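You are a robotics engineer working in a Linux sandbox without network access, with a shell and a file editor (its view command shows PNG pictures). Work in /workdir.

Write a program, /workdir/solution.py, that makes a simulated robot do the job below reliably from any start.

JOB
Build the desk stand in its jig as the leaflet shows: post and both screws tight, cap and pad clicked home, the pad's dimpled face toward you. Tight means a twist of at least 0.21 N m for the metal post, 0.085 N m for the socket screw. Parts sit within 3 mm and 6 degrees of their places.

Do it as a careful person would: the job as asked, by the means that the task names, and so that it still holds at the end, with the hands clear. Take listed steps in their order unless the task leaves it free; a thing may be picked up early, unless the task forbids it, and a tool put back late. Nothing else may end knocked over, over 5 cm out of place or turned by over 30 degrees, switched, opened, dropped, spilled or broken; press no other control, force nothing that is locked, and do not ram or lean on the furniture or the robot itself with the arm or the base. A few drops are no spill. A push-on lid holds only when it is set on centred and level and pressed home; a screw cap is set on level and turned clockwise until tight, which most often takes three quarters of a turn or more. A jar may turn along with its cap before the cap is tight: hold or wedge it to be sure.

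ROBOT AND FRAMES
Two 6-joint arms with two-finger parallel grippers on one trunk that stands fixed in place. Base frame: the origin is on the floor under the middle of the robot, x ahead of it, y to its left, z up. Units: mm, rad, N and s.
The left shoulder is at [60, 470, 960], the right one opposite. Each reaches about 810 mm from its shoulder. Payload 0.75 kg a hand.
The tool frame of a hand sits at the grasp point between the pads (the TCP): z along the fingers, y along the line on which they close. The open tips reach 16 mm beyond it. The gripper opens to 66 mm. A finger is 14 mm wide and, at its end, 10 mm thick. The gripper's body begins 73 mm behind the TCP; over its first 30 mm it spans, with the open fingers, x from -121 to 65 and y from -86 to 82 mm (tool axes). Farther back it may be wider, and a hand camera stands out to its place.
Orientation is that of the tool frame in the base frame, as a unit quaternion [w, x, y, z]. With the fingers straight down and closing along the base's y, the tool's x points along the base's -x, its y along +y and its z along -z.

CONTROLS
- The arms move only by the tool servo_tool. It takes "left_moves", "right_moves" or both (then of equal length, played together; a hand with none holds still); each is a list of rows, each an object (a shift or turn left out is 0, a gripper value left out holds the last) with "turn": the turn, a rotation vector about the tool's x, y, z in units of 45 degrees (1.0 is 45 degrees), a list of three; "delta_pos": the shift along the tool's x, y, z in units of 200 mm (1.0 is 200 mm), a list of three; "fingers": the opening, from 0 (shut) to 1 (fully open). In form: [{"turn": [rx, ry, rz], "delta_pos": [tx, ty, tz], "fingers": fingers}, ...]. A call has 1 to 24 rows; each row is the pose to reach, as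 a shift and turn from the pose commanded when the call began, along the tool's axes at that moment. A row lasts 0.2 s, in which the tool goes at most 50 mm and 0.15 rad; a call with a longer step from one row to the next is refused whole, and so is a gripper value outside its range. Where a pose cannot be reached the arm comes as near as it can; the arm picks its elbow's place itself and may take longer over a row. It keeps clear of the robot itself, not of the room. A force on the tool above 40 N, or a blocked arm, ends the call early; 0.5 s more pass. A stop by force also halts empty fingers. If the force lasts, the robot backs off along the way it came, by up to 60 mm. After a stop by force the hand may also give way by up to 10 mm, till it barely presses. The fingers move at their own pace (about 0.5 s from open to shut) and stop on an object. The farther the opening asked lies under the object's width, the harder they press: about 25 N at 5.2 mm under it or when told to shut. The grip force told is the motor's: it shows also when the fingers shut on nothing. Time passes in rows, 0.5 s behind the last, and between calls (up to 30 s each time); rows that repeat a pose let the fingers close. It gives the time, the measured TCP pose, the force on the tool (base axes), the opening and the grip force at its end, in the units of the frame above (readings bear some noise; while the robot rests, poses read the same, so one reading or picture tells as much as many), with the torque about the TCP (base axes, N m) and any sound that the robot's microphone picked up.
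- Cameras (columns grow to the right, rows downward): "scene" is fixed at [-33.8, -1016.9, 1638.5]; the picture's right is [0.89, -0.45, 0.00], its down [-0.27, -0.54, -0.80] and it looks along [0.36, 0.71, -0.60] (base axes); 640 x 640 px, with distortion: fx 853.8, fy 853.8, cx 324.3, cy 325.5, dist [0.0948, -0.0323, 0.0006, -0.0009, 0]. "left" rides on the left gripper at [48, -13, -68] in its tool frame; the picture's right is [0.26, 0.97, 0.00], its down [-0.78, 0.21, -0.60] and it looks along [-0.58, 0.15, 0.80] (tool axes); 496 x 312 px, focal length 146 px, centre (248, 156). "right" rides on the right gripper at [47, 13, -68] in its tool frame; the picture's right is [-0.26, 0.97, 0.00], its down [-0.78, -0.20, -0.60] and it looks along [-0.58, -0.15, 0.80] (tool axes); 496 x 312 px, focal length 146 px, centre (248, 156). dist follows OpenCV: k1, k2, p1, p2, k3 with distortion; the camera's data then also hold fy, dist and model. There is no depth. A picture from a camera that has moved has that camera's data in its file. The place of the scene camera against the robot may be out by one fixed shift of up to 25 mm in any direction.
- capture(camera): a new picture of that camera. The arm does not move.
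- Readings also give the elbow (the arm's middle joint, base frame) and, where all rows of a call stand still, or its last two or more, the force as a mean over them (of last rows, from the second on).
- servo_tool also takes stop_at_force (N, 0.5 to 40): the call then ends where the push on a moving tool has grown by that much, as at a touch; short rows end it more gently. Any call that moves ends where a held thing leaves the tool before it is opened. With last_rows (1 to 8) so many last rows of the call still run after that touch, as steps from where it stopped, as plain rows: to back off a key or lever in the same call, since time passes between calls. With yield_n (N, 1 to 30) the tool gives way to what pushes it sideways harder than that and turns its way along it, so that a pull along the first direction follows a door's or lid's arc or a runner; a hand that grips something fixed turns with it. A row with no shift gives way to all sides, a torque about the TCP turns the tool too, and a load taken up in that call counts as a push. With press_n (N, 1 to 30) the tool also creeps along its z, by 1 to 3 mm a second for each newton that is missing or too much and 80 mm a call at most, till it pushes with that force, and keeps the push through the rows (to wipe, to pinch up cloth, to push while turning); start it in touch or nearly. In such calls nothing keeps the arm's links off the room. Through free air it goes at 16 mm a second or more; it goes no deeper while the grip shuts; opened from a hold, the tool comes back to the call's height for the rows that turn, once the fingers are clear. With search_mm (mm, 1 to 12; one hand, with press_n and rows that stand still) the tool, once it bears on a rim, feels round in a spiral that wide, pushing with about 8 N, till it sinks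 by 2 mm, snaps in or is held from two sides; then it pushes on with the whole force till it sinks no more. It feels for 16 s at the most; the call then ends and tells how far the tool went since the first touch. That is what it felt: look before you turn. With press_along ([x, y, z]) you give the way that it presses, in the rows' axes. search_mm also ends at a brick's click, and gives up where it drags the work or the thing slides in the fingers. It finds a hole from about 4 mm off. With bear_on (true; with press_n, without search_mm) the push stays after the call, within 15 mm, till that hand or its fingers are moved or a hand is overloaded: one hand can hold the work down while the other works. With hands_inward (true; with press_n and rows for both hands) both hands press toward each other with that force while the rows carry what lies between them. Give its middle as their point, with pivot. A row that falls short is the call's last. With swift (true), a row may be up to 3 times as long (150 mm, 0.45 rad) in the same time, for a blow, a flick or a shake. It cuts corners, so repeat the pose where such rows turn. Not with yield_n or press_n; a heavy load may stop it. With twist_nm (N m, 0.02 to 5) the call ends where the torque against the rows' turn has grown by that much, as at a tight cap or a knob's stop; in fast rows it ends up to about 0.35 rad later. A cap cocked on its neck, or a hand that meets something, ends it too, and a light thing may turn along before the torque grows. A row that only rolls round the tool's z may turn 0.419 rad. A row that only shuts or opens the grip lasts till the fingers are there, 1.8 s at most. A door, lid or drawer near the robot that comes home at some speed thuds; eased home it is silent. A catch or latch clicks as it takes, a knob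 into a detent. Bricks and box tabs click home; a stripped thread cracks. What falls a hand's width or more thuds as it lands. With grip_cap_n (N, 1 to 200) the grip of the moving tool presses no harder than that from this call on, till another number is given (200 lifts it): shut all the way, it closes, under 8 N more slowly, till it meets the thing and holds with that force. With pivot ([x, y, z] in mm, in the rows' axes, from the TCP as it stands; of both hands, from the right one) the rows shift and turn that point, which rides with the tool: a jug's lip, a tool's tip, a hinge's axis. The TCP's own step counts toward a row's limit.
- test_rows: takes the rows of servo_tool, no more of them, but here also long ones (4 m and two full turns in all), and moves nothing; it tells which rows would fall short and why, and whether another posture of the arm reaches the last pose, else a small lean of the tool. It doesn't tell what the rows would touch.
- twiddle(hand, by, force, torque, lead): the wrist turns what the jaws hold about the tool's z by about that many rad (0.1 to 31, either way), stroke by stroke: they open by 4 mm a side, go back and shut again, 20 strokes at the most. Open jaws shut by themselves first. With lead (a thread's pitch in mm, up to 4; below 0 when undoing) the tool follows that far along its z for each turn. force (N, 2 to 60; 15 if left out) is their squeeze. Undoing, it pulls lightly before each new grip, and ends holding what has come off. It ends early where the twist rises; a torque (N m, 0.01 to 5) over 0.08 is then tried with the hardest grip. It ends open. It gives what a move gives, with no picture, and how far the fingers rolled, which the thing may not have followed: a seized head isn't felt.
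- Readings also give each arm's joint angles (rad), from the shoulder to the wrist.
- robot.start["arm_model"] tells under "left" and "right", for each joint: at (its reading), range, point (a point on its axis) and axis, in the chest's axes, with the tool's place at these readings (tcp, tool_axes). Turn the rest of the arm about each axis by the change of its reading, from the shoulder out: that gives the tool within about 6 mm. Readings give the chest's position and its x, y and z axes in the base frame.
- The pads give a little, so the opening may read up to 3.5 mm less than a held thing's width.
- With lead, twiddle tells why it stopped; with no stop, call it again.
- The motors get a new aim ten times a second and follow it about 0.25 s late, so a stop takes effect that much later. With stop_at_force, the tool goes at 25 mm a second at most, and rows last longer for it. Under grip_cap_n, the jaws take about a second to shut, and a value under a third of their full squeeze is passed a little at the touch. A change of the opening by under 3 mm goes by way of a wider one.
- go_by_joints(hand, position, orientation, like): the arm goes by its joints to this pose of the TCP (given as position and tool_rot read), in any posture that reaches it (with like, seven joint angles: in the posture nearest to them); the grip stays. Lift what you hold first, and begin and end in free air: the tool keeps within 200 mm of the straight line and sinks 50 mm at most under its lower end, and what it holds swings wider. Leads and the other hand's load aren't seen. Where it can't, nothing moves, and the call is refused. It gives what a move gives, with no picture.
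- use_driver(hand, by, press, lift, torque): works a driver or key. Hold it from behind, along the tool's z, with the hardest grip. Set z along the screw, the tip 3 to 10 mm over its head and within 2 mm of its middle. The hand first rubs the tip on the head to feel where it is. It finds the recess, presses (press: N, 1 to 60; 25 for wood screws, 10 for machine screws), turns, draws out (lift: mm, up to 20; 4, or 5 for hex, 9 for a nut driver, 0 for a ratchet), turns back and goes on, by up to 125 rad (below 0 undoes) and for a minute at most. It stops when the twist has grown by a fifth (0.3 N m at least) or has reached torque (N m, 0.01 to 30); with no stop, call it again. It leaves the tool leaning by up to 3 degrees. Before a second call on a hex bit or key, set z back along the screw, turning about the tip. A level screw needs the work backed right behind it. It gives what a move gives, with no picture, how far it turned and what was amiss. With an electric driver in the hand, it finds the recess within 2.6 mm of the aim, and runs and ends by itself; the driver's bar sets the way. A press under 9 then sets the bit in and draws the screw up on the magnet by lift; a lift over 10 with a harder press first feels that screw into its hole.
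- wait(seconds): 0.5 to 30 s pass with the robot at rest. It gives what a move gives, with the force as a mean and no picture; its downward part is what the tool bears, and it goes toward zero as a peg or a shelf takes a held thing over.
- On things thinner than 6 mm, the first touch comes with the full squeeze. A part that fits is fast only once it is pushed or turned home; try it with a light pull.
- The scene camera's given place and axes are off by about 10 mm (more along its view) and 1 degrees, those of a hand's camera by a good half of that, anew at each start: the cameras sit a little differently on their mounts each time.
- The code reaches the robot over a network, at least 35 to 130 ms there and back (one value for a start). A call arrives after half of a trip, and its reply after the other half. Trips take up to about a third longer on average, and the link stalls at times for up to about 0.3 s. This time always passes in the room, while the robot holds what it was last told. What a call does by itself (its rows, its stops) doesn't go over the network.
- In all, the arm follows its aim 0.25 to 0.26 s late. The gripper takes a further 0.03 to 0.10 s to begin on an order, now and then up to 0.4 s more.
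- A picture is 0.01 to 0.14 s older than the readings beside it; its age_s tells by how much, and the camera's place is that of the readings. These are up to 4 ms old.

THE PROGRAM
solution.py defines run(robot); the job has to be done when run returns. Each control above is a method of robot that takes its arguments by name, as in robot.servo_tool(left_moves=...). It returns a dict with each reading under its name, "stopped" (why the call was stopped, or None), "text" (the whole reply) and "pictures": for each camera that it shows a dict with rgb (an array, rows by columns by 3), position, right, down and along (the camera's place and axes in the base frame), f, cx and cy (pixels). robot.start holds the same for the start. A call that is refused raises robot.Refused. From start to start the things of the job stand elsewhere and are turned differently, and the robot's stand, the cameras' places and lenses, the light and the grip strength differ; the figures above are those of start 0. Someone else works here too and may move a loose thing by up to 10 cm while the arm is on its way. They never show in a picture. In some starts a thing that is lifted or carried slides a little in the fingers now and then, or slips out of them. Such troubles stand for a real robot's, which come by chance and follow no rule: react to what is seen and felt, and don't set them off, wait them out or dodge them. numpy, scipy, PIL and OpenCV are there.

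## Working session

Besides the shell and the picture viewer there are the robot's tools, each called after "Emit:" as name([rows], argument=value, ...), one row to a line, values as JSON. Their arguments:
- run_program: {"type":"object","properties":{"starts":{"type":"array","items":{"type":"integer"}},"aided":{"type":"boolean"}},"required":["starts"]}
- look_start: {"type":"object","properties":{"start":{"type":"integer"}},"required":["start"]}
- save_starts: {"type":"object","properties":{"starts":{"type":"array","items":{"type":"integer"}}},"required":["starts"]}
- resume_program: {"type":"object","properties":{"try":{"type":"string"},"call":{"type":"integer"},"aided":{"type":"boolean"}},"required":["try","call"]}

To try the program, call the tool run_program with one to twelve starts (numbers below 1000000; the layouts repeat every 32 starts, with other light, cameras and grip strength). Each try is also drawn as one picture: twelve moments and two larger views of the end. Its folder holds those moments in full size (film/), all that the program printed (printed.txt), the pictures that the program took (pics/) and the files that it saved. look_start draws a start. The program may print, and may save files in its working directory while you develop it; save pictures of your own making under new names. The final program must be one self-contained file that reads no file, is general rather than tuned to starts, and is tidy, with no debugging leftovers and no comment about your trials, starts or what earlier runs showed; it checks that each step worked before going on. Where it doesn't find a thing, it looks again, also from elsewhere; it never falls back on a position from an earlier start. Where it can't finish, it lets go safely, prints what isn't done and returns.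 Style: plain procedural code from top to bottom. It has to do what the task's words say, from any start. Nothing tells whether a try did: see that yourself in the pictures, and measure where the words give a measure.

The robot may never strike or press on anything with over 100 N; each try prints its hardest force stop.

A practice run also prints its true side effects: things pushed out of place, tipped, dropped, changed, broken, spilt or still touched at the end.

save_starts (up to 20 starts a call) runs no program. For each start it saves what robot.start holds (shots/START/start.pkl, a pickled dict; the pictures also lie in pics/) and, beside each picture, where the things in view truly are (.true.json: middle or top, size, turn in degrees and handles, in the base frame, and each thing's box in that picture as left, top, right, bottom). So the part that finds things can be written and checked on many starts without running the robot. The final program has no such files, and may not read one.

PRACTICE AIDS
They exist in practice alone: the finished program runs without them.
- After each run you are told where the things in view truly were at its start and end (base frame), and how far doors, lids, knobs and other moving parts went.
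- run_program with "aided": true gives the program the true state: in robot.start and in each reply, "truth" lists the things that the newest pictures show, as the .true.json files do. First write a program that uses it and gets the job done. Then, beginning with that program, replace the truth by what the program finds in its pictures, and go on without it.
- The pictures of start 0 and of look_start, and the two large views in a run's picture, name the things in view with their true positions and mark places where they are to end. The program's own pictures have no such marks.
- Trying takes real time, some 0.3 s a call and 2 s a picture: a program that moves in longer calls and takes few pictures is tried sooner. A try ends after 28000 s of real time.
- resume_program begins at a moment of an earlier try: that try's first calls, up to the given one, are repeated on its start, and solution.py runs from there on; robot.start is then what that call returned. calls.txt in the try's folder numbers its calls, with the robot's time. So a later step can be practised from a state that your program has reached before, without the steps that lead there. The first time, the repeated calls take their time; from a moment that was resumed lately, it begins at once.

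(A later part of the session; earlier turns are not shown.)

View /workdir/v/a.png

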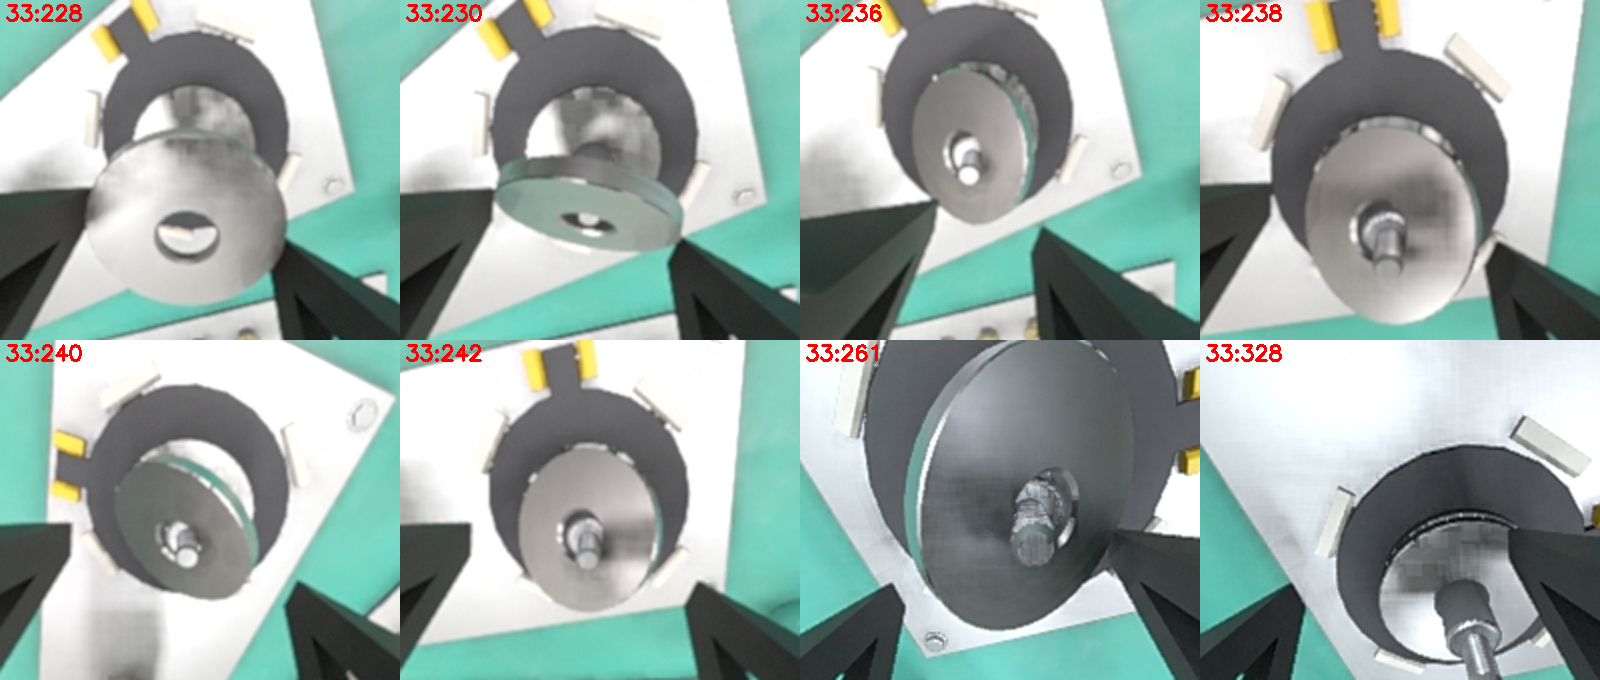

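```bash
cd /workdir; grep -H -B3 "slipped out')" runs/0{39,40,41,42,43}_start*/trace.txt | grep -v "^--" | grep "slipped out')\|grasp\|pick\|bring\|lined\|enter" | cut -c6-150; echo; grep -c SLID runs/04[23]_start*/trace.txt | tr '\n' ' '; grep -h SLID runs/043_start*/trace.txt | cut -c1-170
```

```text
039_start2/trace.txt:[641] order wait RuntimeError('the nylon1 slipped out') None
039_start2/trace.txt-[770] pick nylon2    gap 22.1 est[508 101 791] err(-1.7 5.2 2.5) tilt 12
039_start2/trace.txt:[771] order servo_tool RuntimeError('the nylon2 slipped out') None
039_start4/trace.txt-[1321] pick screw2    gap 9.3 est[533  53 770] err(168.1 146.9 -128.9) tilt 0
039_start4/trace.txt:[1322] order servo_tool RuntimeError('the screw2 slipped out') None
039_start6/trace.txt-[691] pick nylon1    gap 20.7 est[546  65 790] err(-3.8 -1.0 6.2) tilt 121
039_start6/trace.txt:[692] order servo_tool RuntimeError('the nylon1 slipped out') thud
040_start12/trace.txt-[132] grasp nylon2 right gap 24.9 F 5.0
040_start12/trace.txt:[133] order servo_tool RuntimeError('the nylon2 slipped out') None
040_start21/trace.txt:[78] order servo_tool RuntimeError('the nylon1 slipped out') None
042_start22/trace.txt-[991] (1.7 0.4 32.0) lined (0.6 0.4 23.0)
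042_start22/trace.txt:s6:5.7 s6:2.7 [996] order go_by_joints RuntimeError('the nylon2 slipped out') None
042_start23/trace.txt-[76] grasp foot left gap 14.8 F 32.2
042_start23/trace.txt-[78] pick foot   gap 14.8 est[387 206 775] err(-1.8 1.2 0.8) tilt 0 yaw -75/-75
042_start23/trace.txt:[79] order servo_tool RuntimeError('the foot slipped out') None
042_start23/trace.txt-[324] grasp dome left gap 37.2 F 31.7
042_start23/trace.txt-[326] pick dome   gap 37.2 est[380 367 776] err(1.7 1.1 -0.1) tilt 0
042_start23/trace.txt:[327] order servo_tool RuntimeError('the dome slipped out') None
042_start30/trace.txt-[71] grasp foot left gap 14.7 F 20.1
042_start30/trace.txt-[73] pick foot   gap 14.7 est[394 134 776] err(3.0 2.0 0.7) tilt 0 yaw 50/50
042_start30/trace.txt:[74] order servo_tool RuntimeError('the foot slipped out') None
042_start30/trace.txt-[369] grasp weight1 left gap 54.5 F 19.8
042_start30/trace.txt:[370] order servo_tool RuntimeError('the weight1 slipped out') None
043_start15/trace.txt-[286] grasp post left gap 31.4 F 19.8
043_start15/trace.txt:[287] order servo_tool RuntimeError('the post slipped out') None
043_start33/trace.txt-[226] pick weight2   gap 55.1 est[465 178 790] err(-0.3 -3.3 0.9) tilt 0
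043_start33/trace.txt:[231] order servo_tool RuntimeError('the weight2 slipped out') None
043_start63/trace.txt-[752] grasp arm right gap 16.8 F 23.1
043_start63/trace.txt:[753] order servo_tool RuntimeError('the arm slipped out') None

runs/042_start22/trace.txt:0 runs/042_start23/trace.txt:0 runs/042_start24/trace.txt:1 runs/042_start25/trace.txt:0 runs/042_start26/trace.txt:0 runs/042_start27/trace.txt:0 runs/042_start28/trace.txt:1 runs/042_start29/trace.txt:2 runs/042_start30/trace.txt:0 runs/042_start31/trace.txt:1 runs/043_start12/trace.txt:2 runs/043_start13/trace.txt:1 runs/043_start15/trace.txt:0 runs/043_start18/trace.txt:1 runs/043_start33/trace.txt:1 runs/043_start42/trace.txt:0 runs/043_start54/trace.txt:0 runs/043_start60/trace.txt:1 runs/043_start62/trace.txt:0 runs/043_start63/trace.txt:1 [84] SLID 0.26>0.31 screw1:0.26 in(2.6 0.0 28.8) lean(-0.9 -0.8)  est[ 279 -449  777] err(1.2 -0.0 0.2) tilt 1
[741] SLID 0.38>0.46 arm:0.50 in(-31.9 0.3 9.6) lean(0.2 -11.4) (-3.3 1.7 41.9) est[361 -94 931] err(-0.7 0.7 22.8) tilt 11 yaw -90/-90
[1244] SLID 0.48>0.53 screw2:0.53 in(-1.4 -0.0 28.2) lean(-2.7 0.1)  est[ 325 -451  776] err(-88.4 -305.8 -122.6) tilt 0
[84] SLID 0.56>0.63 screw2:0.60 in(-5.0 -0.0 26.8) lean(0.6 -3.1)  est[ 386 -108  785] err(-11.0 6.5 1.1) tilt 1
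s6:0.3 [208] SLID 0.52>0.68 weight1:0.69 in(5.0 0.2 19.3) lean(-0.3 1.6) (-0.1 0.6 0.4) est[363   4 762] err(-1.9 -1.9 -0.1) tilt 1
[1202] SLID 0.47>0.53 cup2:0.51 in(3.2 -0.1 17.0) lean(-0.6 -3.4) (-0.5 1.8 28.2) est[ 360 -232  950] err(-4.5 0.1 -0.2) tilt 1
[571] SLID 0.62>0.67 sleeve:0.56 in(10.5 0.1 77.8) lean(0.6 -0.4) (-0.0 -0.4 -0.6) est[364   9 794] err(-0.7 4.7 -1.2) tilt 0grep: runs/041_start*/trace.txt: No such file or directory
```

```bash
cd /workdir; ls; wc -l src/*.py; cat src/p1_geometry.py
```

```text
__pycache__
ba.py
ba2.py
build.py
c1.pkl
c1.py
c2.py
c3.pkl
c3.py
c3w.pkl
c4.py
cal.py
calls.py
cmdtrack.py
dbg.py
dev.py
dim.py
e1.py
e2.py
e3.py
ed.py
ex.py
f1.py
f2.pkl
f2.py
f3.py
hooks.py
hv.py
inhand.py
kin.py
lg.py
m039.py
m040.py
m042.py
m043.py
main.py
mp.py
mv.py
o1.txt
o2.txt
ortho.py
part.sh
pics
pk.py
pl.sh
play.py
plshow.py
r1.py
rec.py
rel.py
rel2.py
rp.py
runs
shots
show.py
smoke.py
sol_full.py
sol_short.py
sol_smoke.py
solution.py
src
src_039
src_ctx4
src_ctx5
src_ctx6
start0
summ.py
sv.py
t1.py
t10.py
t11.py
t12.py
t13.py
t14.py
t15.py
t16.py
t17.py
t18.py
t19.py
t2.py
t20.py
t21.py
t22.py
t23.py
t24.py
t25.py
t26.py
t27.py
t28.py
t29.py
t3.py
t30.py
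t31.py
t32.py
t4.py
t5.py
t6.py
t7.py
t8.py
t9.py
tracer.py
tt.sh
tv.py
v
vis.py
   317 src/p1_geometry.py
   173 src/p2_filter.py
   297 src/p3_sight.py
   259 src/p4_motion.py
   348 src/p5_finding.py
   684 src/p6_handling.py
   143 src/p7_job.py
  2221 total
"""Builds the desk stand of the leaflet in its jig.

The hand cameras are matched against edge models of the parts. One Kalman filter holds the
errors of both arms and the pose of every thing, so a held part and its seat are always
known against each other. Lengths are in mm, angles in rad, poses are 4 x 4 matrices.
"""
import functools
import itertools

import cv2
import numpy as np
from scipy.spatial.transform import Rotation

# ---------------------------------------------------------------- poses

DEG = np.pi / 180
UP = np.array([0., 0., 1.])
DOWN = np.diag([-1., 1., -1.])
FREE = 1e4


def frame(R=np.eye(3), p=(0, 0, 0)):
    T = np.eye(4)
    T[:3, :3], T[:3, 3] = R, p
    return T


def rot_y(a):
    c, s = np.cos(a), np.sin(a)
    return np.array([[c, 0, s], [0, 1, 0], [-s, 0, c]])


def rot_z(a):
    c, s = np.cos(a), np.sin(a)
    return np.array([[c, -s, 0], [s, c, 0], [0, 0, 1]])


def at(x=0., y=0., z=0., yaw=0.):
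    return frame(rot_z(yaw), (x, y, z))


def yaw_of(T):
    return np.arctan2(T[1, 0], T[0, 0])


def wrap(a):
    return (a + np.pi) % (2 * np.pi) - np.pi


def invert(T):
    return frame(T[:3, :3].T, -T[:3, 3] @ T[:3, :3])


def apply(T, points):
    return points @ T[:3, :3].T + T[:3, 3]


def from_twist(d):
    return frame(Rotation.from_rotvec(d[3:]).as_matrix(), d[:3])


def to_twist(T):
    return np.r_[T[:3, 3], Rotation.from_matrix(T[:3, :3]).as_rotvec()]


def adjoint(T):
    A = np.zeros((6, 6))
    A[:3, :3] = A[3:, 3:] = T[:3, :3]
    A[:3, 3:] = np.cross(T[:3, 3], T[:3, :3].T).T
    return A


def spread(side, height, lean, turn):
    """Standard deviations of a pose: mm sideways, mm upward, degrees of lean and of turn."""
    return np.array([side, side, height, lean * DEG, lean * DEG, turn * DEG])


# ---------------------------------------------------------------- the robot

HANDS = ('left', 'right')
OTHER = {'left': 'right', 'right': 'left'}
SIDE = {'left': -1, 'right': 1}
SHOULDER = {'left': np.array([60., 470., 960.]), 'right': np.array([60., -470., 960.])}
UPPER_ARM, FOREARM, WRIST = np.array([59.55, 0., 299.95]), 300., 199.8
JOINT_LOW = np.array([-2.9, -1.7, 0.3, -2.9, 0.15, -2.9])
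JOINT_HIGH = np.array([2.9, 1.17, 3.0, 2.9, 2.1, 2.9])
OPENING = 66.
MOUNT = {hand: frame(Rotation.from_matrix([[-.2560 * s, -.7750, -.5778], [.9667, -.2053 * s, -.1530 * s],
                                           [0, -.5977, .8017]]).as_matrix(), (48, 12.9 * s, -67.6))
         for hand, s in SIDE.items()}
# A finger in tool axes, y counted outward from its gripping face: the hulls of its two halves, its clear edges.
FINGER_BLADE = np.array([[7.3, .2, 16.8], [.4, .1, 16.6], [-2.4, .7, 11.6], [9.7, 3.4, 13.9], [18.2, 21.2, -27.4],
                         [-23, 6.3, -46.4], [22, 7.4, -55], [-26, 7, -64], [22, 7, -62]])
FINGER_ROOT = np.array([[18.2, 21.2, -27.4], [20, 31, -36], [22, 41, -48], [22, 45, -60], [22, 7.4, -55], [0, 9, -62]])
FINGER_EDGES = np.array([[[7.3, .25, 16.77], [.43, .15, 16.55], [3, 1, 8]],
                         [[-2.37, .68, 11.63], [-22.96, 6.29, -46.42], [0, 2, 0]],
                         [[9.67, 3.39, 13.85], [18.15, 21.2, -27.43], [10, 4, -15]],
                         [[5.63, 3.61, -13.82], [10.53, 6.2, -39.86], [14, 5, -25]],
                         [[21.98, 7.41, -55.19], [.26, 9.52, -54.76], [10, 8, -62]],
                         [[13.7, 6.67, -45.32], [20.88, 7.58, -53.01], [22, 6, -42]]])


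def chain(hand, q):
    """The tool's pose at joint angles q, each joint's axis and a point on it, and the links' directions."""
    s, shoulder = SIDE[hand], SHOULDER[hand]
    R1 = rot_z(s * q[0]) @ rot_y(q[1])
    R3 = R1 @ rot_y(q[2]) @ rot_z(s * q[3])
    R5 = R3 @ rot_y(q[4]) @ rot_z(s * q[5])
    elbow = shoulder + R1 @ UPPER_ARM
    wrist = elbow + FOREARM * R3[:, 2]
    axes = np.array([s * UP, R1[:, 1], R1[:, 1], s * R3[:, 2], R3[:, 1], s * R5[:, 2]])
    points = np.array([shoulder, shoulder, elbow, wrist, wrist, wrist])
    links = np.array([(elbow - shoulder) / FOREARM, R3[:, 2], R5[:, 2], R5[:, 0]])
    return frame(R5, wrist + WRIST * R5[:, 2]), axes, points, links


def joints_for(hand, T):
    s, R = SIDE[hand], T[:3, :3]
    w = T[:3, 3] - WRIST * R[:, 2] - SHOULDER[hand]
    upper, crook = np.linalg.norm(UPPER_ARM), np.arctan2(UPPER_ARM[0], UPPER_ARM[2])
    bend = np.arccos(np.clip((w @ w - upper ** 2 - FOREARM ** 2) / (2 * upper * FOREARM), -1, 1))
    waist = np.arctan2(w[1], w[0])
    lean = np.arctan2(np.hypot(w[0], w[1]), w[2]) - np.arctan2(FOREARM * np.sin(bend), upper + FOREARM * np.cos(bend))
    M = (rot_z(waist) @ rot_y(lean + bend)).T @ R
    return np.array([s * waist, lean - crook, bend + crook, s * np.arctan2(M[1, 2], M[0, 2]),
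                     np.arccos(np.clip(M[2, 2], -1, 1)), s * np.arctan2(M[2, 1], -M[2, 0])])


def stretch(hand, T):
    return np.linalg.norm(T[:3, 3] - WRIST * T[:3, 2] - SHOULDER[hand])


# ---------------------------------------------------------------- the things

TABLE = 750.
DISC, BLOCK = 0, 1


def disc(x, y, z0, z1, radius, hole=0., rims=2):
    """A round solid. Both of its rims show as edges, or the upper one, or none."""
    return DISC, x, y, z0, z1, radius, hole, 0., rims


def block(x, y, z0, z1, length, width, yaw=0., rims=2):
    return BLOCK, x, y, z0, z1, length / 2, width / 2, yaw * DEG, rims


def tower(x, length, top):
    return [block(x, 0, 8, top, length, 33.6)] + [block(x, y, top, top + 5.5, length, 4.5) for y in (-14.55, 14.55)]


BOARD_POSTS = -107.5 + 43 * np.arange(6)
SHAPES = {
    'jig': [block(68, 0, 0, 8, 263, 122)] + tower(136.5, 28, 142) + tower(175.5, 20, 158.5)
    + [block(48.6 * np.cos(a * DEG), 48.6 * np.sin(a * DEG), 8, 12, 5.5, 24, a) for a in (45, 135, 225, 315)]
    + [block(x, -52.3, 8, 13, 6, 11) for x in (-9.4, 9.4)] + [block(0, -61, 8, 12, 30, 6, rims=0)]
    + [disc(x, y, 8, 12, 5.5, rims=0) for x in (-54, 190) for y in (-52, 52)],
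    'tray': [block(0, 0, 0, 6, 165, 70, rims=1)] + [s for x in (-47.5, 47.5) for s in (disc(x, 0, 6, 16, 13), disc(x, 0, 16, 21, 6.5))],
    'board': [block(0, -1, 0, 6, 250, 60, rims=1)] + [disc(x, 0, 6, 16, 7.5) for x in BOARD_POSTS[:4]]
    + [disc(x, 0, 16, 21, 5.3) for x in BOARD_POSTS[:2]] + [disc(x, 0, 6, 17, 8.2, 3.7) for x in BOARD_POSTS[4:]],
    'rack': [block(0, -35, 0, 6, 180, 125, rims=1), block(-4, -65, 6, 23, 132, 54, rims=0)]
    + [block(x, 0, 6, 48, 12, 30, rims=0) for x in (-33, 33)],
    'foot': [disc(0, 0, 0, 3.5, 45), block(0, -50, 0, 3.5, 12, 14), disc(0, 0, 3.5, 34.5, 7.8), disc(0, 0, 34.5, 52, 3.6)],
    'weight': [disc(0, 0, 0, 6, 28, 8.3)],
    'dome': [disc(0, 0, 0, 4, 45), disc(0, 0, 4, 14, 38, rims=0), disc(0, 0, 14, 24, 26, rims=0),
             disc(0, 0, 24, 33, 19.5, 7.9)],
    'post': [disc(0, 0, 0, 81, 16), disc(0, 0, 81, 111, 10.6)],
    'sleeve': [disc(0, 0, 0, 80, 20, 17.2)],
    'collar': [disc(0, 0, 0, 19, 21, 11.9), block(30, 0, 0, 12, 30, 17.4), disc(50, 0, 0, 12, 12), disc(50, 0, 12, 30.5, 5.1, 3.2)],
    'cap': [disc(0, 0, 0, 11, 19.6), disc(0, 0, 11, 15, 12, rims=0)],
    'nylon': [disc(0, 0, 0, 2, 12, 5.8)],
    'arm': [disc(0, 0, 0, 13.3, 12, 6), block(40, 0, 0, 13.3, 66, 17.5), block(80.3, 0, 0, 13.3, 17.4, 24), disc(89, 0, 0, 13.3, 12),
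            disc(89, 0, 13.3, 32, 5.1, 3.2)],
    'cup': [disc(0, 0, 0, 5.4, 11, 3.2)],
    'screw': [disc(0, 0, 0, 12, 3), disc(0, 0, 12, 18, 4.8, 2.7)],
    'holder': [disc(0, 0, 0, 13.3, 12, 6), block(15, 0, 0, 13.3, 14, 17.5), block(34, 0, 0, 3, 24, 24), block(34, 0, 3, 32, 24, 17.5)],
    'pad': [block(0, 0, 19, 123, 86, 8), block(0, 0, 0, 19, 12, 4)],
}
# The leaning leaflet and the wall behind it, from the leaflet's lower edge.
BACKDROP = [block(0, 100 + 16 * k, -5, 30 * (k + 1), 426, 200) for k in range(9)] + [block(0, 245, -5, 600, 1600, 100)]
PLATFORM = [block(0, 0, 0, 880, 344, 2000)]
FORKS = {'arm': np.array([136.5, 0, 141.5]), 'holder': np.array([175.5, 0, 157.5])}
FIXTURES = ('jig', 'tray', 'board', 'rack')
SCREWS, CLICKED = ('screw1', 'screw2'), ('cap', 'pad')
ROUND = ('weight', 'dome', 'post', 'sleeve', 'cap', 'nylon', 'cup', 'screw')
SMALL, STURDY = ('nylon', 'cup', 'screw'), ('foot', 'weight', 'dome', 'post', 'sleeve', 'collar', 'cap')
ASKEW = 5 * DEG
# How the parts lie that can fall over, with their middle over the origin.
LYING = {'post': frame(rot_y(90 * DEG), (-55.5, 0, 16)), 'sleeve': frame(rot_y(90 * DEG), (-40, 0, 20)),
         'screw': frame(rot_y(78 * DEG), (-8.8, 0, 2.5))}


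def kind_of(name):
    return name.rstrip('12')


def is_lying(T):
    return bool(T[2, 2] < .7)


def edge_points(solids, eye, step):
    """Points and directions along the edges that the solids show to an eye."""
    points, ways, owners = [], [], []

    def line(a, b, owner):
        a, b = np.array(a, float), np.array(b, float)
        length = np.linalg.norm(b - a)
        n = int(length / step + .5)
        if n:
            points.append(a + np.outer((np.arange(n) + .5) / n, b - a))
            ways.append(np.tile((b - a) / length, (n, 1)))
            owners.append(np.full(n, owner))

    for owner, (form, x, y, z0, z1, a, b, yaw, rims) in enumerate(solids):
        levels = (z1, z0)[:rims]
        if rims and form == DISC:
            for r in (a, b) if b else (a,):
                t = np.linspace(0, 2 * np.pi, max(12, int(2 * np.pi * r / step)), endpoint=False)
                for z in levels:
                    points.append(np.c_[x + r * np.cos(t), y + r * np.sin(t), np.full(len(t), z)])
                    ways.append(np.c_[-np.sin(t), np.cos(t), 0 * t])
                    owners.append(np.full(len(t), owner))
            away = np.hypot(eye[0] - x, eye[1] - y)
            for s in (-1, 1) if away > 1.05 * a else ():
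                t = np.arctan2(eye[1] - y, eye[0] - x) + s * np.arccos(a / away)
                foot = x + a * np.cos(t), y + a * np.sin(t)
                line((*foot, z0), (*foot, z1), owner)
        elif rims:
            corners = np.array([[a, b], [-a, b], [-a, -b], [a, -b]]) @ rot_z(yaw)[:2, :2].T + [x, y]
            for i in range(4):
                line((*corners[i], z0), (*corners[i], z1), owner)
                for z in levels:
                    line((*corners[i], z), (*corners[i - 1], z), owner)
    points, ways, owners = np.vstack(points), np.vstack(ways), np.concatenate(owners)
    tops = np.array([s[4] for s in solids])[owners]
    keep = np.ones(len(points), bool)
    for k, solid in enumerate(solids):
        keep &= (owners == k) | (tops > solid[4] + .3) | (clearance([solid], points) > .05)
    return points[keep], ways[keep]


def outline_of(solids, step=4.):
    """Points along all rims of the solids."""
    return edge_points([solid[:8] + (2,) for solid in solids], FREE * UP, step)[0]


def clearance(solids, points):
    """How far each point lies outside the solids (below zero: inside)."""
    nearest = np.full(points.shape[:-1], FREE)
    for form, x, y, z0, z1, a, b, yaw, _ in solids:
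        p = points[..., :2] - [x, y]
        if form == DISC:
            r = np.hypot(p[..., 0], p[..., 1])
            side = np.maximum(r - a, b - r) if b else r - a
        else:
            side = (abs(p @ rot_z(yaw)[:2, :2]) - [a, b]).max(-1)
        nearest = np.minimum(nearest, np.maximum(side, np.maximum(z0 - points[..., 2], points[..., 2] - z1)))
    return nearest


def hidden(solids, points, eye, grow):
    """Which points the solids, grown a little, hide from an eye."""
    out = np.zeros(len(points), bool)
    sight = eye - points + 1e-9
    for form, x, y, z0, z1, a, b, yaw, _ in solids:
        u, v = (z0 - grow - points[:, 2]) / sight[:, 2], (z1 + grow - points[:, 2]) / sight[:, 2]
        enter, leave = np.maximum(np.minimum(u, v), 0), np.minimum(np.maximum(u, v), 1)
        p, d = points[:, :2] - [x, y], sight[:, :2]
        if form == DISC:
            dd, pd = (d * d).sum(1), (p * d).sum(1)
            half = np.sqrt(np.maximum(pd * pd - dd * ((p * p).sum(1) - (a + grow) ** 2), 0))
            enter, leave = np.maximum(enter, (-pd - half) / dd), np.minimum(leave, (half - pd) / dd)
            hit = leave > enter
            if b:
                hit &= np.maximum(np.hypot(*(p + d * enter[:, None]).T), np.hypot(*(p + d * leave[:, None]).T)) > b - grow
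        else:
            R, size = rot_z(yaw)[:2, :2], np.array([a, b]) + grow
            u, v = (-size - p @ R) / (d @ R), (size - p @ R) / (d @ R)
            hit = np.minimum(leave, np.maximum(u, v).min(1)) > np.maximum(enter, np.minimum(u, v).max(1))
        out |= hit
    return out


def extent(solids):
    """The middle and the radius of a ball round the solids."""
    ends = np.array([[x + sx * reach, y + sy * reach, z] for form, x, y, z0, z1, a, b, _, _ in solids
                     for reach in [np.hypot(a, b) if form == BLOCK else a]
                     for sx, sy in ((1, 0), (-1, 0), (0, 1), (0, -1)) for z in (z0, z1)])
    middle = (ends.min(0) + ends.max(0)) / 2
    return middle, np.linalg.norm(ends - middle, axis=1).max()


BALL = {kind: extent(solids) for kind, solids in SHAPES.items()}
OUTLINE = {kind: outline_of(solids, max(4., BALL[kind][1] / 12)) for kind, solids in SHAPES.items()}


def middle_of(name, pose):
    return apply(pose, BALL[kind_of(name)][0])


def top_of(name, pose):
    return apply(pose, OUTLINE[kind_of(name)])[:, 2].max()


def levelled(name, pose):
    """The pose nearest to a given one in which a part stands or lies level."""
    if not is_lying(pose) or kind_of(name) not in LYING:
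        return at(*pose[:3, 3], yaw_of(pose))
    lie = LYING[kind_of(name)]
    level = at(yaw=np.arctan2(pose[1, 2], pose[0, 2])) @ lie
    return at(*middle_of(name, pose) - middle_of(name, level)) @ level


def lean_of(name, pose):
    return np.arccos(min(1, pose[:3, 2] @ levelled(name, pose)[:3, 2]))
```

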